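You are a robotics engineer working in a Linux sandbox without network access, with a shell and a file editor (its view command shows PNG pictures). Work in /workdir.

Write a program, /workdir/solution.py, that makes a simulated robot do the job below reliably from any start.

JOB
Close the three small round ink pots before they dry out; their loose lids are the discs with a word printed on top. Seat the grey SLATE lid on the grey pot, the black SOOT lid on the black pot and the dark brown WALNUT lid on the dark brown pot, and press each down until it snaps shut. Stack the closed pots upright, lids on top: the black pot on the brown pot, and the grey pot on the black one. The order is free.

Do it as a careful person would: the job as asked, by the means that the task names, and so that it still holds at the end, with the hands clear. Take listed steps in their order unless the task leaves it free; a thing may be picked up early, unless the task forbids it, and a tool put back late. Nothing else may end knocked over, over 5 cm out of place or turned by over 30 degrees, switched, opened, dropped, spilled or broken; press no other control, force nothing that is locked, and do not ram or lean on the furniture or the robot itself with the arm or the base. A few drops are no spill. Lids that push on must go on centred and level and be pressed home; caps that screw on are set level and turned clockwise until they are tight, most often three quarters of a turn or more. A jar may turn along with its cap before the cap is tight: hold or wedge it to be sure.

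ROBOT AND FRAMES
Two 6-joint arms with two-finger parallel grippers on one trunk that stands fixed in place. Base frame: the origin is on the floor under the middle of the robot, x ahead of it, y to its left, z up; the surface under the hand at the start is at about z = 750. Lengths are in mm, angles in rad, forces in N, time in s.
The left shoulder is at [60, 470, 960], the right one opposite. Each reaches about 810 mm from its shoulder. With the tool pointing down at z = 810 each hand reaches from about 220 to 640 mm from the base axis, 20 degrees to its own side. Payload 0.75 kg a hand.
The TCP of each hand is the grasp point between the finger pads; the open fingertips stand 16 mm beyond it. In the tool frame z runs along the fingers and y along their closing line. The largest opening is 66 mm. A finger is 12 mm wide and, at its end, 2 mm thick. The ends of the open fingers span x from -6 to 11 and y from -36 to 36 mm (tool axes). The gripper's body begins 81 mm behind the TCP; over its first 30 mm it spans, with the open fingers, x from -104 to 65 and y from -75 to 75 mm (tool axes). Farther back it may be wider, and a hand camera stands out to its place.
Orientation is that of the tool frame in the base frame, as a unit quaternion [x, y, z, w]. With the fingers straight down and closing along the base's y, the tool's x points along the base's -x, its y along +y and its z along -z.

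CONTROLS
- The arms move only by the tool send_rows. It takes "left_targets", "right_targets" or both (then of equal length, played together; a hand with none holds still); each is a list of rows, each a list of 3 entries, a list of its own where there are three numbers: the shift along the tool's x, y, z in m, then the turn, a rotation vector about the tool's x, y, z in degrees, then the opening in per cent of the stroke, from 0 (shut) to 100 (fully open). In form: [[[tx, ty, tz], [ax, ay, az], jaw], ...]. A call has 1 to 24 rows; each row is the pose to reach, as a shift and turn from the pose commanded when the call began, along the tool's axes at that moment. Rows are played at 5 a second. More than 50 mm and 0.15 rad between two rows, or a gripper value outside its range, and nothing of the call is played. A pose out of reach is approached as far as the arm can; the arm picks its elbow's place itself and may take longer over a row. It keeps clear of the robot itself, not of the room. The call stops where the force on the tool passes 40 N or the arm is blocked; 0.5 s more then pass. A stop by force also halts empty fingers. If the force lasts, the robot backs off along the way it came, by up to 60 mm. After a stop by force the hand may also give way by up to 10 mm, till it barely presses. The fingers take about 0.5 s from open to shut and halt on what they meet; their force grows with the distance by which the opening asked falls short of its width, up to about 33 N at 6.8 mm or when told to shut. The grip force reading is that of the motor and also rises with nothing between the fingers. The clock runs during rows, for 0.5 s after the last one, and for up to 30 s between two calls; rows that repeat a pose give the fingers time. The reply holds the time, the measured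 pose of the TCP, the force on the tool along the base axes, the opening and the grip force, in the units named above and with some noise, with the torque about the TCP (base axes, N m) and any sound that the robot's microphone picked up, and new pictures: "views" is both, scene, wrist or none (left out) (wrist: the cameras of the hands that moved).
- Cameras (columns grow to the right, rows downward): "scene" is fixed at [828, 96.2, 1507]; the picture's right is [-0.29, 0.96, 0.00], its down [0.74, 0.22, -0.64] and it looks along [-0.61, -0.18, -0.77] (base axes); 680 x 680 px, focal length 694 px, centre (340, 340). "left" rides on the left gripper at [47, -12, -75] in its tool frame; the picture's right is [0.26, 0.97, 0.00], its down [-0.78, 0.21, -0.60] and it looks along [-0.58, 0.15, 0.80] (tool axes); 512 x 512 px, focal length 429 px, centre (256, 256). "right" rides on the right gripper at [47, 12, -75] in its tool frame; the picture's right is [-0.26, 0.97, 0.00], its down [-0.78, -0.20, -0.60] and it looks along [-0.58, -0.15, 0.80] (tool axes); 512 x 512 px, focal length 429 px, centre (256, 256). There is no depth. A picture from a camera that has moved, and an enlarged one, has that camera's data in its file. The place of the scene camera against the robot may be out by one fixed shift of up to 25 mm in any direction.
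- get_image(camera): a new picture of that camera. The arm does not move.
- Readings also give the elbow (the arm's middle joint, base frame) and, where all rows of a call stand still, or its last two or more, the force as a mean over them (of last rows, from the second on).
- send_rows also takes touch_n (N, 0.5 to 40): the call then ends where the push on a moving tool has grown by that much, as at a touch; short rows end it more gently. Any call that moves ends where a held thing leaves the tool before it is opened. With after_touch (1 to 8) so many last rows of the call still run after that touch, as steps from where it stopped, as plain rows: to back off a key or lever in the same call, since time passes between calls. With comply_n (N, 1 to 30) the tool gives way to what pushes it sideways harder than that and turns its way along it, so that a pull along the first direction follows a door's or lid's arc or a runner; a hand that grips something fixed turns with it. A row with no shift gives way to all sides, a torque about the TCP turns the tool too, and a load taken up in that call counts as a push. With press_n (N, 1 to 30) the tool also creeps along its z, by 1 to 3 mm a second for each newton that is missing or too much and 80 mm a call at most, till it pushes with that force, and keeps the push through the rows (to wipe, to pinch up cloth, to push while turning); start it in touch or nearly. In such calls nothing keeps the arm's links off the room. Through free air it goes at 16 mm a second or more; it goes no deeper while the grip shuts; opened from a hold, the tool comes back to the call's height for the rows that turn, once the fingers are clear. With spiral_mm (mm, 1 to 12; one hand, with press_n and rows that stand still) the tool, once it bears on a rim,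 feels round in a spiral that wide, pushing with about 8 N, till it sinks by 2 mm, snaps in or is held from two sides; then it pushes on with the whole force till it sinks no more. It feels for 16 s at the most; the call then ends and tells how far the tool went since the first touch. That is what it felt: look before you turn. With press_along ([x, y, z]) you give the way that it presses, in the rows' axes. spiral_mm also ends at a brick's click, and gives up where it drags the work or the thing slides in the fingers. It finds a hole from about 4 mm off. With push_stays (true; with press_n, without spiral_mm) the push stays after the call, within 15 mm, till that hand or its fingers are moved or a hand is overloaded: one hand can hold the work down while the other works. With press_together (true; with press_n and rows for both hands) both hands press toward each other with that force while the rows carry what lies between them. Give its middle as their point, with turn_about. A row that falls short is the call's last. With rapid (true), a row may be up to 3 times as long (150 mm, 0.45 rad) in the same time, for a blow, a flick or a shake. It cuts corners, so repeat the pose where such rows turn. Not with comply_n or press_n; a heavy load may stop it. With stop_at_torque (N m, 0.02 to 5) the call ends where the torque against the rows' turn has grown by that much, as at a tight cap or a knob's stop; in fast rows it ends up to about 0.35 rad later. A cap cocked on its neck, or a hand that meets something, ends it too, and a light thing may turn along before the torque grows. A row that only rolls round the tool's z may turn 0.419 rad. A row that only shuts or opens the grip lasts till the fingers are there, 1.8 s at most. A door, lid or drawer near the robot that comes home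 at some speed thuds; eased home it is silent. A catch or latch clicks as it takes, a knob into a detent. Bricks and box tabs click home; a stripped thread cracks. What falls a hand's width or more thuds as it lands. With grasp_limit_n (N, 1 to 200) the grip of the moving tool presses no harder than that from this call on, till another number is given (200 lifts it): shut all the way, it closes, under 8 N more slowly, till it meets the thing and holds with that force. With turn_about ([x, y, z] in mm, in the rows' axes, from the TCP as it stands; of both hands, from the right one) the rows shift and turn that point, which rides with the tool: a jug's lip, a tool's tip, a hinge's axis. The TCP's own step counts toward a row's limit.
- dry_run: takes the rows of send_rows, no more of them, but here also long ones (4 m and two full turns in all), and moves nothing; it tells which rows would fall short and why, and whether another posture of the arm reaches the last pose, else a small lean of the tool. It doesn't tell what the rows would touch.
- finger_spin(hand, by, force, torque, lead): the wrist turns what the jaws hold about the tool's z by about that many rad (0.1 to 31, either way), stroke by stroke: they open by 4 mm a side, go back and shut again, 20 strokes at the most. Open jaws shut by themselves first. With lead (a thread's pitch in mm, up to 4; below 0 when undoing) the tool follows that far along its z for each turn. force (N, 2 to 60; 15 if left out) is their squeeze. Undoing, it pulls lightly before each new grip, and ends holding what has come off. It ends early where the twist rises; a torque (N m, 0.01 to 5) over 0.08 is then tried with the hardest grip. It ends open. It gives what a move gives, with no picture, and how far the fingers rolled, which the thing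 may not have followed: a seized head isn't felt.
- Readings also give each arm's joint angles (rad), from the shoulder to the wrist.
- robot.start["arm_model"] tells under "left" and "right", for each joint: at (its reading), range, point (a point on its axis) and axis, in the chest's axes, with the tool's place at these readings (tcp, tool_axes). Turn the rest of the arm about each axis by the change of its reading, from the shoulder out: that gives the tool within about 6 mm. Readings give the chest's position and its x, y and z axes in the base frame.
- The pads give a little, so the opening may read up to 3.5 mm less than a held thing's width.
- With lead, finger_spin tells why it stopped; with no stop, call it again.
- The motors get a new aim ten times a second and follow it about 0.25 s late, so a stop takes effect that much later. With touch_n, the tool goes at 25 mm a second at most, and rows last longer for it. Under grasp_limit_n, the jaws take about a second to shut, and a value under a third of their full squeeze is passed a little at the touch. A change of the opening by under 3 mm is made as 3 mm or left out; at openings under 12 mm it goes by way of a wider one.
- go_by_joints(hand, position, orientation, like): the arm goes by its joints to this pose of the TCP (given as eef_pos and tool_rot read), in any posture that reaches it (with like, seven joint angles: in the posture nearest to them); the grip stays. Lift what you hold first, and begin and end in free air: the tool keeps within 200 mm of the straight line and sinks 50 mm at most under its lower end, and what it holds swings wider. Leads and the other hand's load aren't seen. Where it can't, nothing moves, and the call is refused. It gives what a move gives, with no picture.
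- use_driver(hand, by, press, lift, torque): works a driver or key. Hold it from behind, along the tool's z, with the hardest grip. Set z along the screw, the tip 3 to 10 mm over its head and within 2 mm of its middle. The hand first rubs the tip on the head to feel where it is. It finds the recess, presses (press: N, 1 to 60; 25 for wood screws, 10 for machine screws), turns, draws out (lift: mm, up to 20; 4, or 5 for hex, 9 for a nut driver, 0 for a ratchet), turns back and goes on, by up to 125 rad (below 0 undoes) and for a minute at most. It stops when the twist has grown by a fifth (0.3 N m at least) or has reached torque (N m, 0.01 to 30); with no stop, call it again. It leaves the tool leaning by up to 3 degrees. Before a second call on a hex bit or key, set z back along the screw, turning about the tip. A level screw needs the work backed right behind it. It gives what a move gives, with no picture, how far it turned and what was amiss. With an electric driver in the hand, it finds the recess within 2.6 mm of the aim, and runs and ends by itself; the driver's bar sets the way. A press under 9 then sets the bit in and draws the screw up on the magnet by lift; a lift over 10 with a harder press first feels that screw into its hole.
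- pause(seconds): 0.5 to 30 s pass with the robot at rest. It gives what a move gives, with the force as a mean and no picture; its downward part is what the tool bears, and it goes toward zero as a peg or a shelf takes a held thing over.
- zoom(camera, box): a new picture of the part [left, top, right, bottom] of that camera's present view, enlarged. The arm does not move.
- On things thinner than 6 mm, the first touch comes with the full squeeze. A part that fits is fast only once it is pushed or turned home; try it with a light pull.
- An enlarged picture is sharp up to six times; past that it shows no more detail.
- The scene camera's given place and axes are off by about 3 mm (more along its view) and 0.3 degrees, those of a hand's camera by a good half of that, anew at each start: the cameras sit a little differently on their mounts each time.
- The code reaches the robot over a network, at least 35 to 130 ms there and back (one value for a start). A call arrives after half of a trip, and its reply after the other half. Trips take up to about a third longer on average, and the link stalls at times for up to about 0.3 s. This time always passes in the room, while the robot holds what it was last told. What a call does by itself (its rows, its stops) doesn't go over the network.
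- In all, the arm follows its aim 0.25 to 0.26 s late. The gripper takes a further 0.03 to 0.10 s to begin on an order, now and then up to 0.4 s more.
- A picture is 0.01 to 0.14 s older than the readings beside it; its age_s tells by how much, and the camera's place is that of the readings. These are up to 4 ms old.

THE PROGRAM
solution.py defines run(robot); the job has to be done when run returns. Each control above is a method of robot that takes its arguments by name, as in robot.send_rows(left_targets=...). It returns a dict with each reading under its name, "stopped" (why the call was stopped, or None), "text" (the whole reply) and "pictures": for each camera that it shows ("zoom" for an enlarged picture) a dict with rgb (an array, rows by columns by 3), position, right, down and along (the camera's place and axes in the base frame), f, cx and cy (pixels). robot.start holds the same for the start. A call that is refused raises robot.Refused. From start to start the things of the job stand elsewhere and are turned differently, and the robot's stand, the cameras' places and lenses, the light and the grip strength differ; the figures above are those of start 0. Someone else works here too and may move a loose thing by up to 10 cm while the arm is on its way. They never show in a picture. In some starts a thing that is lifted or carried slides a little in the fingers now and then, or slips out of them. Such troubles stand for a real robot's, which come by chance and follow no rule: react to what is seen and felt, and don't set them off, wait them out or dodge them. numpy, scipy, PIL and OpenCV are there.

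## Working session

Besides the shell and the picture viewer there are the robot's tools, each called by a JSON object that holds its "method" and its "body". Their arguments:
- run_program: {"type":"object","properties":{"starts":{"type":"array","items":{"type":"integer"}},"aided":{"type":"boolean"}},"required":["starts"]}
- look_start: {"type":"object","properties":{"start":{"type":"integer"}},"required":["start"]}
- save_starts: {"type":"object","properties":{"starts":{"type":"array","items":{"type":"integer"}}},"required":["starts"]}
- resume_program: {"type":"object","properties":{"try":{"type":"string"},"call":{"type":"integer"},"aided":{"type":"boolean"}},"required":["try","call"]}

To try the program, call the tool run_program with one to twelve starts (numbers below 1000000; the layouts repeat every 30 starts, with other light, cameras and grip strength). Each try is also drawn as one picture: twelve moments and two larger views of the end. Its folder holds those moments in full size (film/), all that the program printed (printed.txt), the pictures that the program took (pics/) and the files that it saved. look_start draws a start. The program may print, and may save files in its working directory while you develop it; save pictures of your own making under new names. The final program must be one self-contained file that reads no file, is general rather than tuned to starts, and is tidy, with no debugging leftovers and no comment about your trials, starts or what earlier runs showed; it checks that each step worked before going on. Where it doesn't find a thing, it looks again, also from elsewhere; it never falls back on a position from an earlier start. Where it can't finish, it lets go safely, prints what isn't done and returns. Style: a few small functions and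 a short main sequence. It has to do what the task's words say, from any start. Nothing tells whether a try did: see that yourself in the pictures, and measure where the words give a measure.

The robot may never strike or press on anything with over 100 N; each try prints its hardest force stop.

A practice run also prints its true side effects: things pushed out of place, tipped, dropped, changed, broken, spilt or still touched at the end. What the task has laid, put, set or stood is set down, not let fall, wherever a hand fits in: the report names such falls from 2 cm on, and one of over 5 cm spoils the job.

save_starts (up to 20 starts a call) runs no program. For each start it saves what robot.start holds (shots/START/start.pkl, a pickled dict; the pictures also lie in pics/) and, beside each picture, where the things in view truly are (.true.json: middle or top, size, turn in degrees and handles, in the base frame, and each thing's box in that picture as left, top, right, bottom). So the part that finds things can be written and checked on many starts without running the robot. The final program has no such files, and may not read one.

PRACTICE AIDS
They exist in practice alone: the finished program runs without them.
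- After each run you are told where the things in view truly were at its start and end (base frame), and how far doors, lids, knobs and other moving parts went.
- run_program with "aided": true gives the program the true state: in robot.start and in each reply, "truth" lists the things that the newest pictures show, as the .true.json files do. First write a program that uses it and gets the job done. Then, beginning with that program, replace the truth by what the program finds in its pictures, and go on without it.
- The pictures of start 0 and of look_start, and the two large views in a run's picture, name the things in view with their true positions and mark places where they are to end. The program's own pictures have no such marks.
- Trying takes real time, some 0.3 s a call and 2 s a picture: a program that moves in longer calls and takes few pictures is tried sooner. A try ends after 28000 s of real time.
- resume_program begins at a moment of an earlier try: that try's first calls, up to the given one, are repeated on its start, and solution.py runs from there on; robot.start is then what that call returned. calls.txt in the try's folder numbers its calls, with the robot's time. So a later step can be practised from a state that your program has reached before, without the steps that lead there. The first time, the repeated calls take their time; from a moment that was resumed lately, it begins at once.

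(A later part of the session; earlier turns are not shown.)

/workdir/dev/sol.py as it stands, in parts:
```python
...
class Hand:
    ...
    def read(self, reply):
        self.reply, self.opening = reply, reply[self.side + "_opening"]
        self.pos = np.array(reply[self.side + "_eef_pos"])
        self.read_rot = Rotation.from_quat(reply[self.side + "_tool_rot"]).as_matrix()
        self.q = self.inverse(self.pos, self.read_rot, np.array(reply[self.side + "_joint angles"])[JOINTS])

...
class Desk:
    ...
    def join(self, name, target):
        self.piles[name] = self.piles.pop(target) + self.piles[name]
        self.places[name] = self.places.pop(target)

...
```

{"method": "run_program", "body": {"starts": [108,109,110,111,112,113,114,115,116,117]}}

```text
start 108: the program ran to its end; ended at 375 s after 298 calls; force stops 0; side effects: none; picture: runs/029_start108/film.png
truly, at the start (base frame, mm): walnut ink pot middle [451.0, 162.0, 758.0], turned -150.0 degrees; soot ink pot middle [387.0, -158.0, 759.0], turned 173.0 degrees; slate ink pot middle [528.0, -376.0, 757.0], turned -178.0 degrees; walnut ink pot lid middle [410.0, 40.0, 753.0], turned -90.0 degrees; soot ink pot lid middle [410.0, -100.0, 753.0], turned -90.0 degrees; washi tape roll middle [460.0, -360.0, 757.0], turned -90.0 degrees; slate ink pot lid middle [410.0, -240.0, 753.0], turned -90.0 degrees; chipboard card middle [645.0, 195.0, 750.0], turned -87.0 degrees; album tie middle [693.0, 81.0, 752.0]; journal card middle [685.0, -20.0, 766.0], turned 114.0 degrees; red album page middle [694.0, -37.0, 766.0], turned to 180.5 degrees (shut 0.0, open 180.0); album tie middle [709.0, -307.0, 753.0]; album cover middle [692.0, -37.0, 756.0], turned to 180.5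 degrees (shut 0.0, open 180.0); album tie middle [712.0, 74.0, 752.0]; album tie middle [728.0, -330.0, 753.0]; grid craft mat middle [759.0, -329.0, 751.0], turned -90.0 degrees
truly, at the end (base frame, mm): walnut ink pot middle [452.0, 161.0, 758.0], turned -151.0 degrees; soot ink pot middle [451.0, 161.0, 776.0], turned -161.0 degrees; slate ink pot middle [452.0, 161.0, 794.0], turned -117.0 degrees; walnut ink pot lid middle [452.0, 161.0, 764.0], turned -78.0 degrees; soot ink pot lid middle [451.0, 161.0, 784.0], turned -67.0 degrees; washi tape roll middle [460.0, -360.0, 757.0], turned -90.0 degrees; slate ink pot lid middle [452.0, 161.0, 801.0], turned -51.0 degrees; rubber stamp middle [625.0, -625.0, 764.0], turned -84.0 degrees
truly, parts that move: red album page turns from 0 (shut) to 180 (open) degrees: 180.5 at the start, 180.5 to 180.5 on the way, 180.5 at the end; album cover turns from 0 (shut) to 180 (open) degrees: 180.5 at the start, 180.5 to 180.5 on the way, 180.5 at the end; olive album page turns from 0 (shut) to 180 (open) degrees: -0 at the start, -0 to -0 on the way, -0 at the end; striped album page turns from 0 (shut) to 180 (open) degrees: -0 at the start, -0 to -0 on the way, -0 at the end; brown album page turns from 0 (shut) to 180 (open) degrees: -0 at the start, -0 to -0 on the way, -0 at the end
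The pots are closed and stacked.

start 109: the program ran to its end; ended at 376 s after 289 calls; force stops 0; side effects: none; picture: runs/029_start109/film.png
truly, at the start (base frame, mm): walnut ink pot middle [454.0, 153.0, 758.0], turned -142.0 degrees; soot ink pot middle [504.0, -64.0, 759.0], turned -14.0 degrees; slate ink pot middle [422.0, -233.0, 757.0], turned 87.0 degrees; walnut ink pot lid middle [360.0, 90.0, 753.0], turned -90.0 degrees; soot ink pot lid middle [360.0, -50.0, 753.0], turned -90.0 degrees; slate ink pot lid middle [360.0, -190.0, 753.0], turned -90.0 degrees; washi tape roll middle [410.0, -310.0, 757.0], turned -90.0 degrees; album tie middle [659.0, -257.0, 753.0]; album tie middle [678.0, -280.0, 753.0]; striped album page middle [710.0, -133.0, 782.0], turned to -0.0 degrees (shut 0.0, open 180.0); olive album page middle [707.0, -133.0, 773.0], turned to -0.0 degrees (shut 0.0, open 180.0); lace tag middle [717.0, -122.0, 785.0], turned -44.0 degrees; brown album page middle [708.0, -133.0, 764.0], turned to -0.0 degrees (shut 0.0, open 180.0); paper bag album middle [706.0, -130.0, 767.0], turned -66.0 degrees; chipboard card middle [595.0, 245.0, 750.0], turned -87.0 degrees; grid craft mat middle [709.0, -279.0, 751.0], turned -90.0 degrees
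truly, at the end (base frame, mm): walnut ink pot middle [454.0, 153.0, 758.0], turned -142.0 degrees; soot ink pot middle [456.0, 152.0, 777.0], turned 20.0 degrees; slate ink pot middle [455.0, 152.0, 795.0], turned 129.0 degrees; walnut ink pot lid middle [454.0, 153.0, 764.0], turned -78.0 degrees; soot ink pot lid middle [456.0, 152.0, 784.0], turned -69.0 degrees; washi tape roll middle [410.0, -310.0, 757.0], turned -90.0 degrees; slate ink pot lid middle [455.0, 152.0, 800.0], turned -58.0 degrees; rubber stamp middle [575.0, -575.0, 764.0], turned -84.0 degrees; chipboard card middle [595.0, 245.0, 750.0], turned -87.0 degrees; rubber stamp middle [635.0, -572.0, 764.0], turned -95.0 degrees
truly, parts that move: striped album page turns from 0 (shut) to 180 (open) degrees: -0 at the start, -0 to -0 on the way, -0 at the end; olive album page turns from 0 (shut) to 180 (open) degrees: -0 at the start, -0 to -0 on the way, -0 at the end; brown album page turns from 0 (shut) to 180 (open) degrees: -0 at the start, -0 to -0 on the way, -0 at the end; red album page turns from 0 (shut) to 180 (open) degrees: 180.5 at the start, 180.5 to 180.5 on the way, 180.5 at the end; album cover turns from 0 (shut) to 180 (open) degrees: 180.5 at the start, 180.5 to 180.5 on the way, 180.5 at the end
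The pots are closed and stacked.

start 110: the program ran to its end; ended at 332 s after 249 calls; force stops 0; side effects: none; picture: runs/029_start110/film.png
truly, at the start (base frame, mm): walnut ink pot middle [407.0, 59.0, 758.0], turned 48.0 degrees; soot ink pot middle [405.0, -36.0, 759.0], turned 45.0 degrees; slate ink pot middle [382.0, -193.0, 757.0], turned -59.0 degrees; walnut ink pot lid middle [310.0, 40.0, 753.0], turned -90.0 degrees; soot ink pot lid middle [310.0, -100.0, 753.0], turned -90.0 degrees; washi tape roll middle [360.0, -360.0, 757.0], turned -90.0 degrees; album tie middle [609.0, -307.0, 753.0]; slate ink pot lid middle [310.0, -240.0, 753.0], turned -90.0 degrees; album tie middle [628.0, -330.0, 753.0]; grid craft mat middle [659.0, -329.0, 751.0], turned -90.0 degrees; floral pull-out card middle [704.0, -262.0, 785.0], turned -66.0 degrees; journal card middle [585.0, -21.0, 766.0], turned 114.0 degrees; striped album page middle [660.0, -183.0, 782.0], turned to -0.0 degrees (shut 0.0, open 180.0); olive album page middle [657.0, -183.0, 773.0], turned to -0.0 degrees (shut 0.0, open 180.0); chipboard card middle [545.0, 195.0, 750.0], turned -87.0 degrees; album tie middle [593.0, 81.0, 752.0]
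truly, at the end (base frame, mm): walnut ink pot middle [408.0, 59.0, 758.0], turned 48.0 degrees; soot ink pot middle [408.0, 60.0, 776.0], turned 50.0 degrees; slate ink pot middle [410.0, 61.0, 794.0], turned -44.0 degrees; walnut ink pot lid middle [408.0, 59.0, 764.0], turned -80.0 degrees; soot ink pot lid middle [408.0, 60.0, 784.0], turned -87.0 degrees; washi tape roll middle [360.0, -360.0, 757.0], turned -90.0 degrees; rubber stamp middle [525.0, -625.0, 764.0], turned -84.0 degrees; album tie middle [609.0, -307.0, 753.0]; rubber stamp middle [585.0, -622.0, 764.0], turned -95.0 degrees; album tie middle [628.0, -330.0, 753.0]; chipboard card middle [545.0, 195.0, 750.0], turned -87.0 degrees; slate ink pot lid middle [410.0, 61.0, 800.0], turned -77.0 degrees; grid craft mat middle [659.0, -329.0, 751.0], turned -90.0 degrees
truly, parts that move: striped album page turns from 0 (shut) to 180 (open) degrees: -0 at the start, -0 to -0 on the way, -0 at the end; olive album page turns from 0 (shut) to 180 (open) degrees: -0 at the start, -0 to -0 on the way, -0 at the end; red album page turns from 0 (shut) to 180 (open) degrees: 180.5 at the start, 180.5 to 180.5 on the way, 180.5 at the end; album cover turns from 0 (shut) to 180 (open) degrees: 180.5 at the start, 180.5 to 180.5 on the way, 180.5 at the end; brown album page turns from 0 (shut) to 180 (open) degrees: -0 at the start, -0 to -0 on the way, -0 at the end; hole punch lever turns from 0 (shut) to 22 (open) degrees: -0 at the start, -0 to -0 on the way, -0 at the end
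The pots are closed and stacked.

start 111: the program ran to its end; ended at 385 s after 255 calls; force stops 0; side effects: none; picture: runs/029_start111/film.png
truly, at the start (base frame, mm): walnut ink pot middle [391.0, 83.0, 758.0], turned 173.0 degrees; soot ink pot middle [457.0, -104.0, 759.0], turned 84.0 degrees; slate ink pot middle [445.0, -211.0, 757.0], turned 59.0 degrees; walnut ink pot lid middle [310.0, 90.0, 753.0], turned -90.0 degrees; soot ink pot lid middle [310.0, -50.0, 753.0], turned -90.0 degrees; slate ink pot lid middle [310.0, -190.0, 753.0], turned -90.0 degrees; washi tape roll middle [360.0, -310.0, 757.0], turned -90.0 degrees; journal card middle [585.0, 29.0, 766.0], turned 114.0 degrees; red album page middle [594.0, 13.0, 766.0], turned to 180.5 degrees (shut 0.0, open 180.0); album cover middle [592.0, 13.0, 756.0], turned to 180.5 degrees (shut 0.0, open 180.0); album tie middle [593.0, 131.0, 752.0]; chipboard card middle [545.0, 245.0, 750.0], turned -87.0 degrees; album tie middle [612.0, 123.0, 752.0]; album tie middle [609.0, -257.0, 753.0]; album tie middle [628.0, -280.0, 753.0]; striped album page middle [660.0, -133.0, 782.0], turned to -0.0 degrees (shut 0.0, open 180.0)
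truly, at the end (base frame, mm): walnut ink pot middle [392.0, 84.0, 758.0], turned 173.0 degrees; soot ink pot middle [392.0, 85.0, 777.0], turned 99.0 degrees; slate ink pot middle [392.0, 86.0, 795.0], turned 43.0 degrees; walnut ink pot lid middle [392.0, 84.0, 764.0], turned -83.0 degrees; soot ink pot lid middle [392.0, 85.0, 784.0], turned -91.0 degrees; washi tape roll middle [360.0, -310.0, 757.0], turned -90.0 degrees; colored pencil middle [335.0, 634.0, 753.0], turned -117.0 degrees; chipboard tag middle [535.0, 380.0, 750.0], turned -2.0 degrees; torn blotted tag middle [528.0, 515.0, 750.0], turned -76.0 degrees; rubber stamp middle [525.0, -575.0, 764.0], turned -84.0 degrees; colored pencil middle [348.0, 701.0, 753.0], turned -103.0 degrees; rubber stamp middle [585.0, -572.0, 764.0], turned -95.0 degrees; chipboard card middle [545.0, 245.0, 750.0], turned -87.0 degrees; colored pencil middle [356.0, 744.0, 753.0], turned -97.0 degrees; slate ink pot lid middle [392.0, 86.0, 800.0], turned -120.0 degrees; chipboard tag middle [645.0, 380.0, 750.0], turned 3.0 degrees
truly, parts that move: red album page turns from 0 (shut) to 180 (open) degrees: 180.5 at the start, 180.5 to 180.5 on the way, 180.5 at the end; album cover turns from 0 (shut) to 180 (open) degrees: 180.5 at the start, 180.5 to 180.5 on the way, 180.5 at the end; striped album page turns from 0 (shut) to 180 (open) degrees: -0 at the start, -0 to -0 on the way, -0 at the end; hole punch lever turns from 0 (shut) to 22 (open) degrees: -0 at the start, -0 to -0 on the way, -0 at the end; olive album page turns from 0 (shut) to 180 (open) degrees: -0 at the start, -0 to -0 on the way, -0 at the end; brown album page turns from 0 (shut) to 180 (open) degrees: -0 at the start, -0 to -0 on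 the way, -0 at the end
The pots are closed and stacked.

start 112: the program ran to its end; ended at 339 s after 266 calls; force stops 0; side effects: none; picture: runs/029_start112/film.png
truly, at the start (base frame, mm): walnut ink pot middle [465.0, 170.0, 758.0], turned -108.0 degrees; soot ink pot middle [463.0, 71.0, 759.0], turned -93.0 degrees; slate ink pot middle [511.0, -157.0, 757.0], turned -19.0 degrees; walnut ink pot lid middle [360.0, 140.0, 753.0], turned -90.0 degrees; soot ink pot lid middle [360.0, 0.0, 753.0], turned -90.0 degrees; slate ink pot lid middle [360.0, -140.0, 753.0], turned -90.0 degrees; washi tape roll middle [410.0, -260.0, 757.0], turned -90.0 degrees; chipboard card middle [595.0, 295.0, 750.0], turned -87.0 degrees; album tie middle [659.0, -207.0, 753.0]; album tie middle [643.0, 181.0, 752.0]; journal card middle [635.0, 80.0, 766.0], turned 114.0 degrees; red album page middle [644.0, 63.0, 766.0], turned to 180.5 degrees (shut 0.0, open 180.0); album tie middle [662.0, 174.0, 752.0]; album cover middle [642.0, 63.0, 756.0], turned to 180.5 degrees (shut 0.0, open 180.0); album tie middle [678.0, -230.0, 753.0]; striped album page middle [710.0, -83.0, 782.0], turned to -0.0 degrees (shut 0.0, open 180.0)
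truly, at the end (base frame, mm): walnut ink pot middle [465.0, 170.0, 758.0], turned -108.0 degrees; soot ink pot middle [465.0, 171.0, 777.0], turned -86.0 degrees; slate ink pot middle [465.0, 171.0, 795.0], turned 27.0 degrees; walnut ink pot lid middle [465.0, 170.0, 764.0], turned -79.0 degrees; soot ink pot lid middle [465.0, 171.0, 784.0], turned -70.0 degrees; washi tape roll middle [410.0, -260.0, 757.0], turned -90.0 degrees; colored pencil middle [385.0, 684.0, 753.0], turned -117.0 degrees; slate ink pot lid middle [465.0, 171.0, 800.0], turned -57.0 degrees; rubber stamp middle [575.0, -525.0, 764.0], turned -84.0 degrees; chipboard tag middle [585.0, 430.0, 750.0], turned -2.0 degrees; chipboard card middle [595.0, 295.0, 750.0], turned -87.0 degrees; colored pencil middle [398.0, 751.0, 753.0], turned -103.0 degrees; rubber stamp middle [635.0, -522.0, 764.0], turned -95.0 degrees
truly, parts that move: red album page turns from 0 (shut) to 180 (open) degrees: 180.5 at the start, 180.5 to 180.5 on the way, 180.5 at the end; album cover turns from 0 (shut) to 180 (open) degrees: 180.5 at the start, 180.5 to 180.5 on the way, 180.5 at the end; striped album page turns from 0 (shut) to 180 (open) degrees: -0 at the start, -0 to -0 on the way, -0 at the end; olive album page turns from 0 (shut) to 180 (open) degrees: -0 at the start, -0 to -0 on the way, -0 at the end; brown album page turns from 0 (shut) to 180 (open) degrees: -0 at the start, -0 to -0 on the way, -0 at the end
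The pots are closed and stacked.

start 113: the program ran to its end; ended at 324 s after 254 calls; force stops 0; side effects: none; picture: runs/029_start113/film.png
truly, at the start (base frame, mm): walnut ink pot middle [457.0, 73.0, 758.0], turned -30.0 degrees; soot ink pot middle [446.0, -179.0, 759.0], turned -38.0 degrees; slate ink pot middle [394.0, -107.0, 757.0], turned 89.0 degrees; walnut ink pot lid middle [360.0, 90.0, 753.0], turned -90.0 degrees; soot ink pot lid middle [360.0, -50.0, 753.0], turned -90.0 degrees; washi tape roll middle [410.0, -310.0, 757.0], turned -90.0 degrees; slate ink pot lid middle [360.0, -190.0, 753.0], turned -90.0 degrees; album tie middle [659.0, -257.0, 753.0]; album tie middle [678.0, -280.0, 753.0]; rubber stamp middle [575.0, -575.0, 764.0], turned -84.0 degrees; grid craft mat middle [709.0, -279.0, 751.0], turned -90.0 degrees; journal card middle [635.0, 30.0, 766.0], turned 114.0 degrees; red album page middle [644.0, 13.0, 766.0], turned to 180.5 degrees (shut 0.0, open 180.0); album cover middle [642.0, 13.0, 756.0], turned to 180.5 degrees (shut 0.0, open 180.0); album tie middle [643.0, 131.0, 752.0]; chipboard card middle [595.0, 245.0, 750.0], turned -87.0 degrees
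truly, at the end (base frame, mm): walnut ink pot middle [456.0, 73.0, 758.0], turned -30.0 degrees; soot ink pot middle [457.0, 74.0, 777.0], turned -6.0 degrees; slate ink pot middle [457.0, 73.0, 795.0], turned 133.0 degrees; walnut ink pot lid middle [456.0, 73.0, 764.0], turned -83.0 degrees; soot ink pot lid middle [457.0, 74.0, 784.0], turned -96.0 degrees; washi tape roll middle [410.0, -310.0, 757.0], turned -90.0 degrees; rubber stamp middle [575.0, -575.0, 764.0], turned -84.0 degrees; chipboard card middle [595.0, 245.0, 750.0], turned -87.0 degrees; slate ink pot lid middle [457.0, 73.0, 800.0], turned -42.0 degrees; rubber stamp middle [635.0, -572.0, 764.0], turned -95.0 degrees
truly, parts that move: red album page turns from 0 (shut) to 180 (open) degrees: 180.5 at the start, 180.5 to 180.5 on the way, 180.5 at the end; album cover turns from 0 (shut) to 180 (open) degrees: 180.5 at the start, 180.5 to 180.5 on the way, 180.5 at the end; striped album page turns from 0 (shut) to 180 (open) degrees: -0 at the start, -0 to -0 on the way, -0 at the end; olive album page turns from 0 (shut) to 180 (open) degrees: -0 at the start, -0 to -0 on the way, -0 at the end; brown album page turns from 0 (shut) to 180 (open) degrees: -0 at the start, -0 to -0 on the way, -0 at the end
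The pots are closed and stacked.

start 114: the program ran to its end; ended at 298 s after 222 calls; force stops 0; side effects: none; picture: runs/029_start114/film.png
truly, at the start (base frame, mm): walnut ink pot middle [436.0, 86.0, 758.0], turned -70.0 degrees; soot ink pot middle [482.0, -62.0, 759.0], turned 65.0 degrees; slate ink pot middle [511.0, -247.0, 757.0], turned 59.0 degrees; walnut ink pot lid middle [360.0, 90.0, 753.0], turned -90.0 degrees; soot ink pot lid middle [360.0, -50.0, 753.0], turned -90.0 degrees; slate ink pot lid middle [360.0, -190.0, 753.0], turned -90.0 degrees; washi tape roll middle [410.0, -310.0, 757.0], turned -90.0 degrees; chipboard card middle [595.0, 245.0, 750.0], turned -87.0 degrees; journal card middle [635.0, 30.0, 766.0], turned 114.0 degrees; album tie middle [643.0, 131.0, 752.0]; red album page middle [644.0, 13.0, 766.0], turned to 180.5 degrees (shut 0.0, open 180.0); album cover middle [642.0, 13.0, 756.0], turned to 180.5 degrees (shut 0.0, open 180.0); album tie middle [662.0, 124.0, 752.0]; chipboard tag middle [585.0, 380.0, 750.0], turned -2.0 degrees; chipboard card middle [690.0, 250.0, 750.0], turned -94.0 degrees
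truly, at the end (base frame, mm): walnut ink pot middle [435.0, 87.0, 758.0], turned -70.0 degrees; soot ink pot middle [437.0, 87.0, 777.0], turned 77.0 degrees; slate ink pot middle [438.0, 86.0, 795.0], turned 157.0 degrees; walnut ink pot lid middle [435.0, 87.0, 764.0], turned -84.0 degrees; soot ink pot lid middle [437.0, 87.0, 784.0], turned -90.0 degrees; washi tape roll middle [410.0, -310.0, 757.0], turned -90.0 degrees; rubber stamp middle [575.0, -575.0, 764.0], turned -84.0 degrees; slate ink pot lid middle [438.0, 86.0, 800.0], turned -9.0 degrees; chipboard card middle [595.0, 245.0, 750.0], turned -87.0 degrees; rubber stamp middle [635.0, -572.0, 764.0], turned -95.0 degrees
truly, parts that move: red album page turns from 0 (shut) to 180 (open) degrees: 180.5 at the start, 180.5 to 180.5 on the way, 180.5 at the end; album cover turns from 0 (shut) to 180 (open) degrees: 180.5 at the start, 180.5 to 180.5 on the way, 180.5 at the end; striped album page turns from 0 (shut) to 180 (open) degrees: -0 at the start, -0 to -0 on the way, -0 at the end; olive album page turns from 0 (shut) to 180 (open) degrees: -0 at the start, -0 to -0 on the way, -0 at the end; brown album page turns from 0 (shut) to 180 (open) degrees: -0 at the start, -0 to -0 on the way, -0 at the end
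The pots are closed and stacked.

start 115: the program ran to its end; ended at 339 s after 284 calls; force stops 0; side effects: none; picture: runs/029_start115/film.png
truly, at the start (base frame, mm): walnut ink pot middle [418.0, 102.0, 758.0], turned -2.0 degrees; soot ink pot middle [497.0, -170.0, 759.0], turned -61.0 degrees; slate ink pot middle [464.0, -277.0, 757.0], turned 57.0 degrees; walnut ink pot lid middle [360.0, 40.0, 753.0], turned -90.0 degrees; soot ink pot lid middle [360.0, -100.0, 753.0], turned -90.0 degrees; washi tape roll middle [410.0, -360.0, 757.0], turned -90.0 degrees; chipboard card middle [595.0, 195.0, 750.0], turned -87.0 degrees; slate ink pot lid middle [360.0, -240.0, 753.0], turned -90.0 degrees; album tie middle [643.0, 81.0, 752.0]; journal card middle [635.0, -21.0, 766.0], turned 114.0 degrees; red album page middle [644.0, -37.0, 766.0], turned to 180.5 degrees (shut 0.0, open 180.0); album tie middle [662.0, 73.0, 752.0]; album cover middle [642.0, -37.0, 756.0], turned to 180.5 degrees (shut 0.0, open 180.0); chipboard card middle [690.0, 200.0, 750.0], turned -94.0 degrees; chipboard tag middle [585.0, 330.0, 750.0], turned -2.0 degrees; album tie middle [659.0, -307.0, 753.0]
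truly, at the end (base frame, mm): walnut ink pot middle [419.0, 102.0, 758.0], turned -2.0 degrees; soot ink pot middle [418.0, 102.0, 777.0], turned -99.0 degrees; slate ink pot middle [418.0, 100.0, 795.0], turned 97.0 degrees; walnut ink pot lid middle [419.0, 102.0, 764.0], turned -81.0 degrees; soot ink pot lid middle [418.0, 102.0, 784.0], turned -143.0 degrees; washi tape roll middle [410.0, -360.0, 757.0], turned -90.0 degrees; colored pencil middle [385.0, 584.0, 753.0], turned -117.0 degrees; colored pencil middle [398.0, 651.0, 753.0], turned -103.0 degrees; colored pencil middle [406.0, 694.0, 753.0], turned -97.0 degrees; torn blotted tag middle [578.0, 465.0, 750.0], turned -76.0 degrees; chipboard tag middle [585.0, 330.0, 750.0], turned -2.0 degrees; slate ink pot lid middle [418.0, 100.0, 800.0], turned -59.0 degrees; rubber stamp middle [575.0, -625.0, 764.0], turned -84.0 degrees; chipboard card middle [595.0, 195.0, 750.0], turned -87.0 degrees; album tie middle [659.0, -307.0, 753.0]; rubber stamp middle [635.0, -622.0, 764.0], turned -95.0 degrees
truly, parts that move: red album page turns from 0 (shut) to 180 (open) degrees: 180.5 at the start, 180.5 to 180.5 on the way, 180.5 at the end; album cover turns from 0 (shut) to 180 (open) degrees: 180.5 at the start, 180.5 to 180.5 on the way, 180.5 at the end; striped album page turns from 0 (shut) to 180 (open) degrees: -0 at the start, -0 to -0 on the way, -0 at the end; olive album page turns from 0 (shut) to 180 (open) degrees: -0 at the start, -0 to -0 on the way, -0 at the end; brown album page turns from 0 (shut) to 180 (open) degrees: -0 at the start, -0 to -0 on the way, -0 at the end
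The pots are closed and stacked.

start 116: the program ran to its end; ended at 363 s after 289 calls; force stops 0; side effects: none; picture: runs/029_start116/film.png
truly, at the start (base frame, mm): walnut ink pot middle [513.0, 132.0, 758.0], turned -124.0 degrees; soot ink pot middle [481.0, -103.0, 759.0], turned 138.0 degrees; slate ink pot middle [473.0, -222.0, 757.0], turned -167.0 degrees; walnut ink pot lid middle [360.0, 40.0, 753.0], turned -90.0 degrees; soot ink pot lid middle [360.0, -100.0, 753.0], turned -90.0 degrees; washi tape roll middle [410.0, -360.0, 757.0], turned -90.0 degrees; slate ink pot lid middle [360.0, -240.0, 753.0], turned -90.0 degrees; album tie middle [659.0, -307.0, 753.0]; album tie middle [678.0, -330.0, 753.0]; grid craft mat middle [709.0, -329.0, 751.0], turned -90.0 degrees; chipboard card middle [595.0, 195.0, 750.0], turned -87.0 degrees; floral pull-out card middle [754.0, -262.0, 785.0], turned -66.0 degrees; striped album page middle [710.0, -183.0, 782.0], turned to -0.0 degrees (shut 0.0, open 180.0); journal card middle [635.0, -21.0, 766.0], turned 114.0 degrees; olive album page middle [707.0, -183.0, 773.0], turned to -0.0 degrees (shut 0.0, open 180.0); rubber stamp middle [575.0, -625.0, 764.0], turned -84.0 degrees
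truly, at the end (base frame, mm): walnut ink pot middle [513.0, 133.0, 758.0], turned -124.0 degrees; soot ink pot middle [513.0, 133.0, 777.0], turned 176.0 degrees; slate ink pot middle [513.0, 133.0, 795.0], turned -120.0 degrees; walnut ink pot lid middle [513.0, 133.0, 764.0], turned -72.0 degrees; soot ink pot lid middle [513.0, 133.0, 784.0], turned -62.0 degrees; washi tape roll middle [410.0, -360.0, 757.0], turned -90.0 degrees; chipboard tag middle [585.0, 330.0, 750.0], turned -2.0 degrees; rubber stamp middle [575.0, -625.0, 764.0], turned -84.0 degrees; slate ink pot lid middle [513.0, 133.0, 800.0], turned -49.0 degrees; chipboard card middle [595.0, 195.0, 750.0], turned -87.0 degrees; album tie middle [659.0, -307.0, 753.0]; rubber stamp middle [635.0, -622.0, 764.0], turned -95.0 degrees
truly, parts that move: striped album page turns from 0 (shut) to 180 (open) degrees: -0 at the start, -0 to -0 on the way, -0 at the end; olive album page turns from 0 (shut) to 180 (open) degrees: -0 at the start, -0 to -0 on the way, -0 at the end; red album page turns from 0 (shut) to 180 (open) degrees: 180.5 at the start, 180.5 to 180.5 on the way, 180.5 at the end; album cover turns from 0 (shut) to 180 (open) degrees: 180.5 at the start, 180.5 to 180.5 on the way, 180.5 at the end; brown album page turns from 0 (shut) to 180 (open) degrees: -0 at the start, -0 to -0 on the way, -0 at the end
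The pots are closed and stacked.

start 117: the program ran to its end; ended at 415 s after 295 calls; force stops 0; side effects: none; picture: runs/029_start117/film.png
truly, at the start (base frame, mm): walnut ink pot middle [388.0, 210.0, 758.0], turned 66.0 degrees; soot ink pot middle [431.0, 76.0, 759.0], turned -58.0 degrees; slate ink pot middle [445.0, -160.0, 757.0], turned 71.0 degrees; walnut ink pot lid middle [310.0, 90.0, 753.0], turned -90.0 degrees; soot ink pot lid middle [310.0, -50.0, 753.0], turned -90.0 degrees; slate ink pot lid middle [310.0, -190.0, 753.0], turned -90.0 degrees; chipboard card middle [545.0, 245.0, 750.0], turned -87.0 degrees; album tie middle [593.0, 131.0, 752.0]; washi tape roll middle [360.0, -310.0, 757.0], turned -90.0 degrees; album tie middle [612.0, 123.0, 752.0]; journal card middle [585.0, 29.0, 766.0], turned 114.0 degrees; red album page middle [594.0, 13.0, 766.0], turned to 180.5 degrees (shut 0.0, open 180.0); album cover middle [592.0, 13.0, 756.0], turned to 180.5 degrees (shut 0.0, open 180.0); chipboard tag middle [535.0, 380.0, 750.0], turned -2.0 degrees; chipboard card middle [640.0, 250.0, 750.0], turned -94.0 degrees; album tie middle [609.0, -257.0, 753.0]
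truly, at the end (base frame, mm): walnut ink pot middle [388.0, 210.0, 758.0], turned 66.0 degrees; soot ink pot middle [388.0, 211.0, 777.0], turned -52.0 degrees; slate ink pot middle [389.0, 212.0, 795.0], turned 117.0 degrees; walnut ink pot lid middle [388.0, 210.0, 764.0], turned -73.0 degrees; soot ink pot lid middle [388.0, 211.0, 784.0], turned -65.0 degrees; washi tape roll middle [360.0, -310.0, 757.0], turned -90.0 degrees; slate ink pot lid middle [389.0, 212.0, 800.0], turned -54.0 degrees; rubber stamp middle [525.0, -575.0, 764.0], turned -84.0 degrees; chipboard card middle [545.0, 245.0, 750.0], turned -87.0 degrees; rubber stamp middle [585.0, -572.0, 764.0], turned -95.0 degrees; album tie middle [609.0, -257.0, 753.0]; album tie middle [628.0, -280.0, 753.0]; chipboard card middle [640.0, 250.0, 750.0], turned -94.0 degrees
truly, parts that move: red album page turns from 0 (shut) to 180 (open) degrees: 180.5 at the start, 180.5 to 180.5 on the way, 180.5 at the end; album cover turns from 0 (shut) to 180 (open) degrees: 180.5 at the start, 180.5 to 180.5 on the way, 180.5 at the end; striped album page turns from 0 (shut) to 180 (open) degrees: -0 at the start, -0 to -0 on the way, -0 at the end; olive album page turns from 0 (shut) to 180 (open) degrees: -0 at the start, -0 to -0 on the way, -0 at the end; brown album page turns from 0 (shut) to 180 (open) degrees: -0 at the start, -0 to -0 on the way, -0 at the end
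The pots are closed and stacked.
```

```bash
cd /workdir && ls runs/029_start108 | head; ls runs/029_start108/film; head -c 600 runs/029_start108/calls.txt; echo; for d in runs/029_*; do echo $d $(grep -c -i snap $d/calls.txt) $(grep -c -i pop $d/calls.txt); done; cat runs/029_start108/printed.txt; ls runs/029_start108/pics | tail -5
```

```text
calls.txt
film
film.png
pics
printed.txt
solution.py
00_0s.png
01_26s.png
02_42s.png
03_72s.png
04_89s.png
05_115s.png
06_143s.png
07_181s.png
08_213s.png
09_265s.png
10_314s.png
11_375s.png
1 2.6 s send_rows
2 5.2 s send_rows
3 5.2 s get_image
4 6.5 s zoom
5 8.5 s zoom
6 13.9 s send_rows
7 13.9 s get_image
8 14.2 s zoom
9 18.8 s send_rows
10 18.9 s get_image
11 19.0 s zoom
12 22.9 s send_rows
13 22.9 s zoom
14 25.6 s send_rows
15 25.7 s zoom
16 27.1 s send_rows
17 27.2 s zoom
18 28.7 s send_rows
19 28.7 s zoom
20 30.2 s send_rows
21 30.2 s zoom
22 31.9 s send_rows
23 33.7 s send_rows
24 33.7 s zoom
25 35.4 s send_rows
26 37.0 s send_rows
27 38.6 s send_rows
28 40.4 s send_rows
29 40.4 s zoom
30 42.0 s send_rows
31 42.0 s zoom
32 43.5 s send_rows
33 43.5 s zoom
34 45.0 s send_rows
runs/029_start108 0 0
runs/029_start109 0 0
runs/029_start110 0 0
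runs/029_start111 0 0
runs/029_start112 0 0
runs/029_start113 0 0
runs/029_start114 0 0
runs/029_start115 0 0
runs/029_start116 0 0
runs/029_start117 0 0
The pots are closed and stacked.
332_zoom.png
334_left.json
334_left.png
335_zoom.json
335_zoom.png
```

View /workdir/runs/029_start108/film.png

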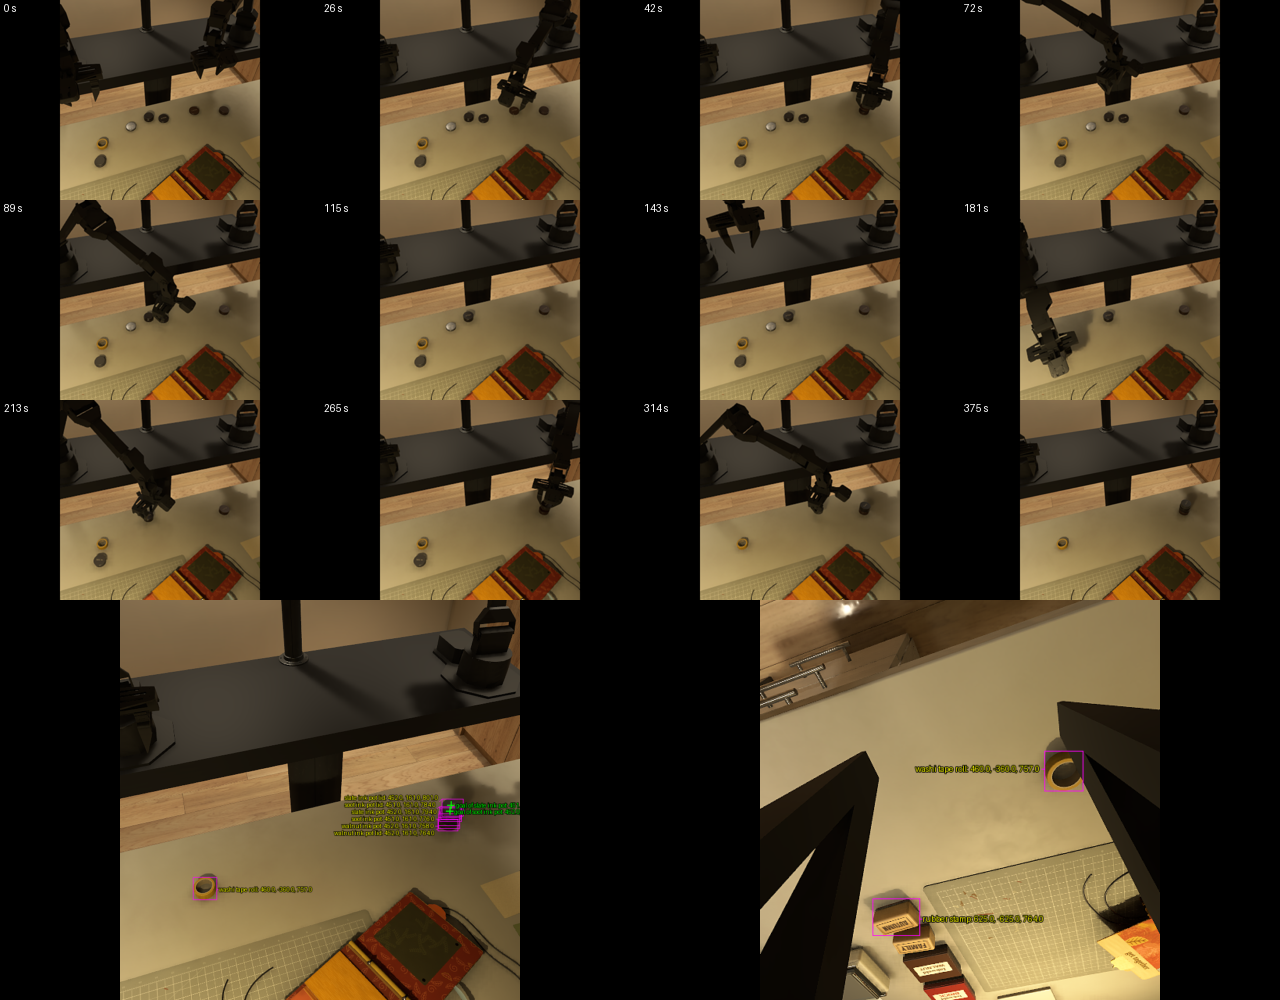

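```bash
cd /workdir && python3 - <<'E'
import glob,re
for f in sorted(glob.glob('runs/02[4578]_*/log.txt')):
    L=open(f).read().split('\n'); cur=None
    out=[]
    for l in L:
        if 'TRANSFER' in l: cur=l.split('TRANSFER')[1].strip()
        if cur=='slate lid slate pot':
            m=re.findall(r'\[(\d+\.\d), (\d+\.\d)\], (\d+)\)',l)
            if 'heard' in l: out.append(l.split('TEXT')[1].split("'")[1][7:])
            elif len(m)==2 and float(m[0][0])<766 and ('lower' in l or 'press' in l or 'move' in l): out.append('%s%d-%d/%s'%(l.split()[2][0],float(m[0][0]),float(m[0][1]),m[0][2]))
    print(f[5:-8],' '.join(out[-7:]))
E
ls runs/029_start108/pics | tail -30 | grep png
```

```text
024_start13 l764-771/0 l760-768/1 snap p759-767/0 m759-766/0
024_start28 l765-773/1 l760-768/1 snap p758-766/1 m759-766/0
024_start3 l764-772/1 l760-768/2 snap p758-767/2 m759-766/0
025_start1 l765-775/3 l764-773/2 l760-768/2 snap p759-766/0 m759-766/0
025_start10 l764-771/1 l760-768/1 snap p759-766/0 m759-766/0
025_start11 l764-772/1 l760-768/1 snap p759-766/0 m759-766/0
025_start12 l765-773/2 l764-773/2 l762-770/1 l760-770/3 snap p759-766/0 m759-766/0
025_start14 l765-773/1 l763-771/2 snap p758-767/2 m759-766/0
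025_start2 l765-774/2 l765-773/1 l760-768/1 snap p758-767/1 m759-766/0
025_start4 l764-773/1 l762-770/1 snap p759-767/1 m759-766/0
025_start7 l765-773/1 l762-770/1 snap p759-766/0 m759-766/0
025_start8 l763-772/2 l765-773/2 l764-773/2 l760-768/2 snap p758-767/2 m759-766/0
025_start9 l764-772/1 l760-769/1 snap p759-766/1 m759-766/0
027_start15 l765-773/1 l765-773/1 l762-770/1 snap p758-766/1 m759-766/0
027_start16 xxxx p759-766/0 p759-766/0 p759-766/0 l762-774/5 l759-771/5 m759-766/0
027_start17 l763-772/2 l759-768/1 snap p758-767/1 m759-766/0
027_start28 l747-778/26
028_start15 l764-772/1 l762-770/2 snap p758-767/1 m759-766/0
028_start16 xxxx p758-766/1 p759-766/0 p759-766/0 l761-773/6 l758-771/6 m759-766/0
028_start17 l764-773/2 l760-768/2 snap p758-766/1 m759-766/0
028_start28 l754-775/14 l763-772/2 l759-768/2 snap p758-767/1 m759-766/0
299_zoom.png
301_zoom.png
303_zoom.png
305_zoom.png
307_zoom.png
309_zoom.png
313_zoom.png
319_zoom.png
321_zoom.png
323_zoom.png
325_zoom.png
327_zoom.png
332_zoom.png
334_left.png
335_zoom.png
```

```bash
cd /workdir && tail -42 runs/029_start108/calls.txt | tr '\n' ';'; echo; cat dev/mm.py; cat runs/029_start108/pics/335_zoom.json | head -c 600
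```

```text
257 332.1 s get_image;258 332.3 s zoom;259 335.0 s send_rows;260 335.1 s get_image;261 335.3 s zoom;262 338.1 s send_rows;263 338.1 s zoom;264 340.9 s send_rows;265 340.9 s zoom;266 342.4 s send_rows;267 342.5 s zoom;268 344.0 s send_rows;269 344.0 s zoom;270 345.5 s send_rows;271 345.5 s zoom;272 347.1 s send_rows;273 347.1 s zoom;274 348.8 s send_rows;275 350.6 s send_rows;276 350.6 s zoom;277 352.3 s send_rows;278 353.9 s send_rows;279 355.4 s send_rows;280 357.0 s send_rows;281 358.8 s send_rows;282 358.9 s zoom;283 360.4 s send_rows;284 360.5 s zoom;285 362.0 s send_rows;286 362.0 s zoom;287 363.6 s send_rows;288 363.6 s zoom;289 365.1 s send_rows;290 365.2 s zoom;291 366.6 s send_rows;292 368.0 s send_rows;293 369.6 s send_rows;294 369.6 s zoom;295 371.5 s send_rows;296 371.6 s get_image;297 371.8 s zoom;298 374.9 s send_rows;
import sys, cv2, numpy as np
# usage: mm.py out cols size gamma files...
out,cols,size,g=sys.argv[1],int(sys.argv[2]),int(sys.argv[3]),float(sys.argv[4])
ims=[]
for f in sys.argv[5:]:
    im=cv2.imread(f); im=(255*(im/255.)**g).astype(np.uint8)
    im=cv2.resize(im,(size,size),interpolation=cv2.INTER_AREA if im.shape[0]>size else cv2.INTER_CUBIC)
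    cv2.putText(im,f.split('/')[-1][:-4],(4,16),0,0.5,(0,255,255),1); ims.append(im)
while len(ims)%cols: ims.append(ims[0]*0)
cv2.imwrite(out,np.vstack([np.hstack(ims[i:i+cols]) for i in range(0,len(ims),cols)]))
{"position": [355.7, 207.9, 974.8], "right": [0.3849, 0.9217, -0.0476], "down": [0.778, -0.2963, 0.5541], "along": [0.4966, -0.2503, -0.8311], "f": 1465.2, "cx": 249.2, "cy": 332.8, "age_s": 0.027}
```

```bash
cd /workdir && cat > solution.py <<'E'
def run(robot):
    s=robot.start
    print([l for l in s.get('text','').split('\n') if not l.startswith(('right','chest'))])
    print([(t['name'],t['centre'],t['foot_top_z'],t['tilt']) for t in s.get('truth',[]) if 'ink pot' in t['name']])
E
```

```text
(no output)
```

{"method": "resume_program", "body": {"try": "runs/029_start108", "call": 289, "aided": true}}

```text
start 108: the program ran to its end; ended at 365 s after 0 calls; force stops 0; side effects: ink pot is still touched; ink pot/cap is still touched; picture: runs/030_start108/film.png
truly, at the start (base frame, mm): walnut ink pot middle [451.0, 162.0, 758.0], turned -150.0 degrees; soot ink pot middle [387.0, -158.0, 759.0], turned 173.0 degrees; slate ink pot middle [528.0, -376.0, 757.0], turned -178.0 degrees; walnut ink pot lid middle [410.0, 40.0, 753.0], turned -90.0 degrees; soot ink pot lid middle [410.0, -100.0, 753.0], turned -90.0 degrees; washi tape roll middle [460.0, -360.0, 757.0], turned -90.0 degrees; slate ink pot lid middle [410.0, -240.0, 753.0], turned -90.0 degrees; chipboard card middle [645.0, 195.0, 750.0], turned -87.0 degrees; album tie middle [693.0, 81.0, 752.0]; journal card middle [685.0, -20.0, 766.0], turned 114.0 degrees; red album page middle [694.0, -37.0, 766.0], turned to 180.5 degrees (shut 0.0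, open 180.0); album tie middle [709.0, -307.0, 753.0]; album cover middle [692.0, -37.0, 756.0], turned to 180.5 degrees (shut 0.0, open 180.0); album tie middle [712.0, 74.0, 752.0]; album tie middle [728.0, -330.0, 753.0]; grid craft mat middle [759.0, -329.0, 751.0], turned -90.0 degrees
truly, at the end (base frame, mm): walnut ink pot middle [452.0, 162.0, 758.0], turned -151.0 degrees; soot ink pot middle [450.0, 162.0, 776.0], turned -162.0 degrees; slate ink pot middle [450.0, 161.0, 795.0], turned -118.0 degrees; walnut ink pot lid middle [452.0, 162.0, 764.0], turned -78.0 degrees; soot ink pot lid middle [450.0, 162.0, 784.0], turned -67.0 degrees; slate ink pot lid middle [451.0, 162.0, 804.0], turned -54.0 degrees; chipboard card middle [645.0, 195.0, 750.0], turned -87.0 degrees; chipboard tag middle [635.0, 330.0, 750.0], turned -2.0 degrees; album tie middle [693.0, 81.0, 752.0]; album tie middle [712.0, 74.0, 752.0]; washi tape roll middle [460.0, -360.0, 757.0], turned -90.0 degrees; chipboard card middle [740.0, 200.0, 750.0], turned -94.0 degrees; journal card middle [685.0, -20.0, 766.0], turned 114.0 degrees; red album page middle [694.0, -37.0, 766.0], turned to 180.5 degrees (shut 0.0, open 180.0); album cover middle [692.0, -37.0, 756.0], turned to 180.5 degrees (shut 0.0, open 180.0); chipboard tag middle [745.0, 330.0, 750.0], turned 3.0 degrees
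truly, parts that move: red album page turns from 0 (shut) to 180 (open) degrees: 180.5 at the start, 180.5 to 180.5 on the way, 180.5 at the end; album cover turns from 0 (shut) to 180 (open) degrees: 180.5 at the start, 180.5 to 180.5 on the way, 180.5 at the end; striped album page turns from 0 (shut) to 180 (open) degrees: -0 at the start, -0 to -0 on the way, -0 at the end; olive album page turns from 0 (shut) to 180 (open) degrees: -0 at the start, -0 to -0 on the way, -0 at the end; brown album page turns from 0 (shut) to 180 (open) degrees: -0 at the start, -0 to -0 on the way, -0 at the end
['clock: 365.1', 'left_eef_pos: [452.4, 164.6, 808.3]', 'left_tool_rot: [0.319, 0.946, -0.06, -0.001]', 'left_ft_force: [-10.3, 8.3, 7.2]', 'left_mean force: [-7.59, 4.76, 7.97]', 'left_moment: [0.19, -0.12, -0.05]', 'left_opening: 39.3', 'left_finger_force: 25.0', 'left_joint angles: [0.616, 0.665, 0.0, 1.44, 0.136, 1.009, -0.106]', 'left_elbow: [249.0, 336.1, 1159.0]', "left joints allow a turn about the tool's z of: [2.967, -3.142]", 'heard: pop']
[('walnut ink pot', [452.0, 162.0, 758.0], [750.0, 766.0], 0), ('soot ink pot', [450.0, 162.0, 776.0], [766.0, 786.0], 2), ('slate ink pot', [450.0, 161.0, 795.0], [787.0, 803.0], 3), ('walnut ink pot lid', [452.0, 162.0, 764.0], [760.0, 768.0], 1), ('soot ink pot lid', [450.0, 162.0, 784.0], [779.0, 789.0], 2), ('slate ink pot lid', [451.0, 162.0, 804.0], [799.0, 809.0], 3)]
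```

{"method": "resume_program", "body": {"try": "runs/029_start108", "call": 291, "aided": true}}

```text
start 108: the program ran to its end; ended at 367 s after 0 calls; force stops 0; side effects: ink pot is still touched; ink pot/cap is still touched; picture: runs/031_start108/film.png
truly, at the start (base frame, mm): walnut ink pot middle [451.0, 162.0, 758.0], turned -150.0 degrees; soot ink pot middle [387.0, -158.0, 759.0], turned 173.0 degrees; slate ink pot middle [528.0, -376.0, 757.0], turned -178.0 degrees; walnut ink pot lid middle [410.0, 40.0, 753.0], turned -90.0 degrees; soot ink pot lid middle [410.0, -100.0, 753.0], turned -90.0 degrees; washi tape roll middle [460.0, -360.0, 757.0], turned -90.0 degrees; slate ink pot lid middle [410.0, -240.0, 753.0], turned -90.0 degrees; chipboard card middle [645.0, 195.0, 750.0], turned -87.0 degrees; album tie middle [693.0, 81.0, 752.0]; journal card middle [685.0, -20.0, 766.0], turned 114.0 degrees; red album page middle [694.0, -37.0, 766.0], turned to 180.5 degrees (shut 0.0, open 180.0); album tie middle [709.0, -307.0, 753.0]; album cover middle [692.0, -37.0, 756.0], turned to 180.5 degrees (shut 0.0, open 180.0); album tie middle [712.0, 74.0, 752.0]; album tie middle [728.0, -330.0, 753.0]; grid craft mat middle [759.0, -329.0, 751.0], turned -90.0 degrees
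truly, at the end (base frame, mm): walnut ink pot middle [452.0, 161.0, 758.0], turned -151.0 degrees; soot ink pot middle [451.0, 161.0, 776.0], turned -161.0 degrees; slate ink pot middle [451.0, 160.0, 794.0], turned -117.0 degrees; walnut ink pot lid middle [452.0, 161.0, 764.0], turned -78.0 degrees; soot ink pot lid middle [451.0, 161.0, 784.0], turned -67.0 degrees; slate ink pot lid middle [452.0, 161.0, 803.0], turned -54.0 degrees; chipboard card middle [645.0, 195.0, 750.0], turned -87.0 degrees; album tie middle [693.0, 81.0, 752.0]; album tie middle [712.0, 74.0, 752.0]; washi tape roll middle [460.0, -360.0, 757.0], turned -90.0 degrees; chipboard card middle [740.0, 200.0, 750.0], turned -94.0 degrees; journal card middle [685.0, -20.0, 766.0], turned 114.0 degrees; red album page middle [694.0, -37.0, 766.0], turned to 180.5 degrees (shut 0.0, open 180.0); album cover middle [692.0, -37.0, 756.0], turned to 180.5 degrees (shut 0.0, open 180.0); rubber stamp middle [625.0, -625.0, 764.0], turned -84.0 degrees
truly, parts that move: red album page turns from 0 (shut) to 180 (open) degrees: 180.5 at the start, 180.5 to 180.5 on the way, 180.5 at the end; album cover turns from 0 (shut) to 180 (open) degrees: 180.5 at the start, 180.5 to 180.5 on the way, 180.5 at the end
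['clock: 366.6', 'left_eef_pos: [453.4, 163.4, 807.2]', 'left_tool_rot: [0.319, 0.946, -0.057, 0.004]', 'left_ft_force: [-1.7, 3.4, 10.2]', 'left_mean force: [-1.8, 1.82, 10.95]', 'left_moment: [0.27, 0.34, -0.05]', 'left_opening: 39.3', 'left_finger_force: 25.0', 'left_joint angles: [0.62, 0.667, 0.0, 1.44, 0.126, 0.998, -0.098]', 'left_elbow: [249.0, 335.1, 1159.0]', "left joints allow a turn about the tool's z of: [2.967, -3.142]", 'heard: snap']
[('walnut ink pot', [452.0, 161.0, 758.0], [750.0, 766.0], 1), ('soot ink pot', [451.0, 161.0, 776.0], [767.0, 786.0], 1), ('slate ink pot', [451.0, 160.0, 794.0], [787.0, 802.0], 1), ('walnut ink pot lid', [452.0, 161.0, 764.0], [760.0, 768.0], 1), ('soot ink pot lid', [451.0, 161.0, 784.0], [780.0, 788.0], 1), ('slate ink pot lid', [452.0, 161.0, 803.0], [798.0, 808.0], 3)]
```

{"method": "resume_program", "body": {"try": "runs/029_start108", "call": 292, "aided": true}}

```text
start 108: the program ran to its end; ended at 368 s after 0 calls; force stops 0; side effects: none; picture: runs/032_start108/film.png
truly, at the start (base frame, mm): walnut ink pot middle [451.0, 162.0, 758.0], turned -150.0 degrees; soot ink pot middle [387.0, -158.0, 759.0], turned 173.0 degrees; slate ink pot middle [528.0, -376.0, 757.0], turned -178.0 degrees; walnut ink pot lid middle [410.0, 40.0, 753.0], turned -90.0 degrees; soot ink pot lid middle [410.0, -100.0, 753.0], turned -90.0 degrees; washi tape roll middle [460.0, -360.0, 757.0], turned -90.0 degrees; slate ink pot lid middle [410.0, -240.0, 753.0], turned -90.0 degrees; chipboard card middle [645.0, 195.0, 750.0], turned -87.0 degrees; album tie middle [693.0, 81.0, 752.0]; journal card middle [685.0, -20.0, 766.0], turned 114.0 degrees; red album page middle [694.0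, -37.0, 766.0], turned to 180.5 degrees (shut 0.0, open 180.0); album tie middle [709.0, -307.0, 753.0]; album cover middle [692.0, -37.0, 756.0], turned to 180.5 degrees (shut 0.0, open 180.0); album tie middle [712.0, 74.0, 752.0]; album tie middle [728.0, -330.0, 753.0]; grid craft mat middle [759.0, -329.0, 751.0], turned -90.0 degrees
truly, at the end (base frame, mm): walnut ink pot middle [452.0, 161.0, 758.0], turned -151.0 degrees; soot ink pot middle [451.0, 161.0, 776.0], turned -161.0 degrees; slate ink pot middle [452.0, 161.0, 794.0], turned -117.0 degrees; walnut ink pot lid middle [452.0, 161.0, 764.0], turned -78.0 degrees; soot ink pot lid middle [451.0, 161.0, 784.0], turned -67.0 degrees; slate ink pot lid middle [452.0, 161.0, 801.0], turned -51.0 degrees; chipboard card middle [645.0, 195.0, 750.0], turned -87.0 degrees; album tie middle [693.0, 81.0, 752.0]; album tie middle [712.0, 74.0, 752.0]; washi tape roll middle [460.0, -360.0, 757.0], turned -90.0 degrees; chipboard card middle [740.0, 200.0, 750.0], turned -94.0 degrees; journal card middle [685.0, -20.0, 766.0], turned 114.0 degrees; red album page middle [694.0, -37.0, 766.0], turned to 180.5 degrees (shut 0.0, open 180.0); album cover middle [692.0, -37.0, 756.0], turned to 180.5 degrees (shut 0.0, open 180.0); rubber stamp middle [625.0, -625.0, 764.0], turned -84.0 degrees
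truly, parts that move: red album page turns from 0 (shut) to 180 (open) degrees: 180.5 at the start, 180.5 to 180.5 on the way, 180.5 at the end; album cover turns from 0 (shut) to 180 (open) degrees: 180.5 at the start, 180.5 to 180.5 on the way, 180.5 at the end
['clock: 368.0', 'left_eef_pos: [451.8, 164.8, 800.0]', 'left_tool_rot: [0.319, 0.946, -0.054, -0.002]', 'left_ft_force: [2.5, 0.6, 3.7]', 'left_mean force: [1.24, -0.27, 5.13]', 'left_moment: [0.03, 0.26, -0.01]', 'left_opening: 56.1', 'left_finger_force: 0.1', 'left_joint angles: [0.62, 0.681, 0.0, 1.442, 0.124, 0.995, -0.098]', 'left_elbow: [251.0, 333.1, 1156.0]', "left joints allow a turn about the tool's z of: [2.967, -3.142]"]
[('walnut ink pot', [452.0, 161.0, 758.0], [750.0, 766.0], 0), ('soot ink pot', [451.0, 161.0, 776.0], [767.0, 785.0], 0), ('slate ink pot', [452.0, 161.0, 794.0], [787.0, 801.0], 0), ('walnut ink pot lid', [452.0, 161.0, 764.0], [760.0, 767.0], 0), ('soot ink pot lid', [451.0, 161.0, 784.0], [780.0, 787.0], 0), ('slate ink pot lid', [452.0, 161.0, 801.0], [798.0, 805.0], 0)]
```

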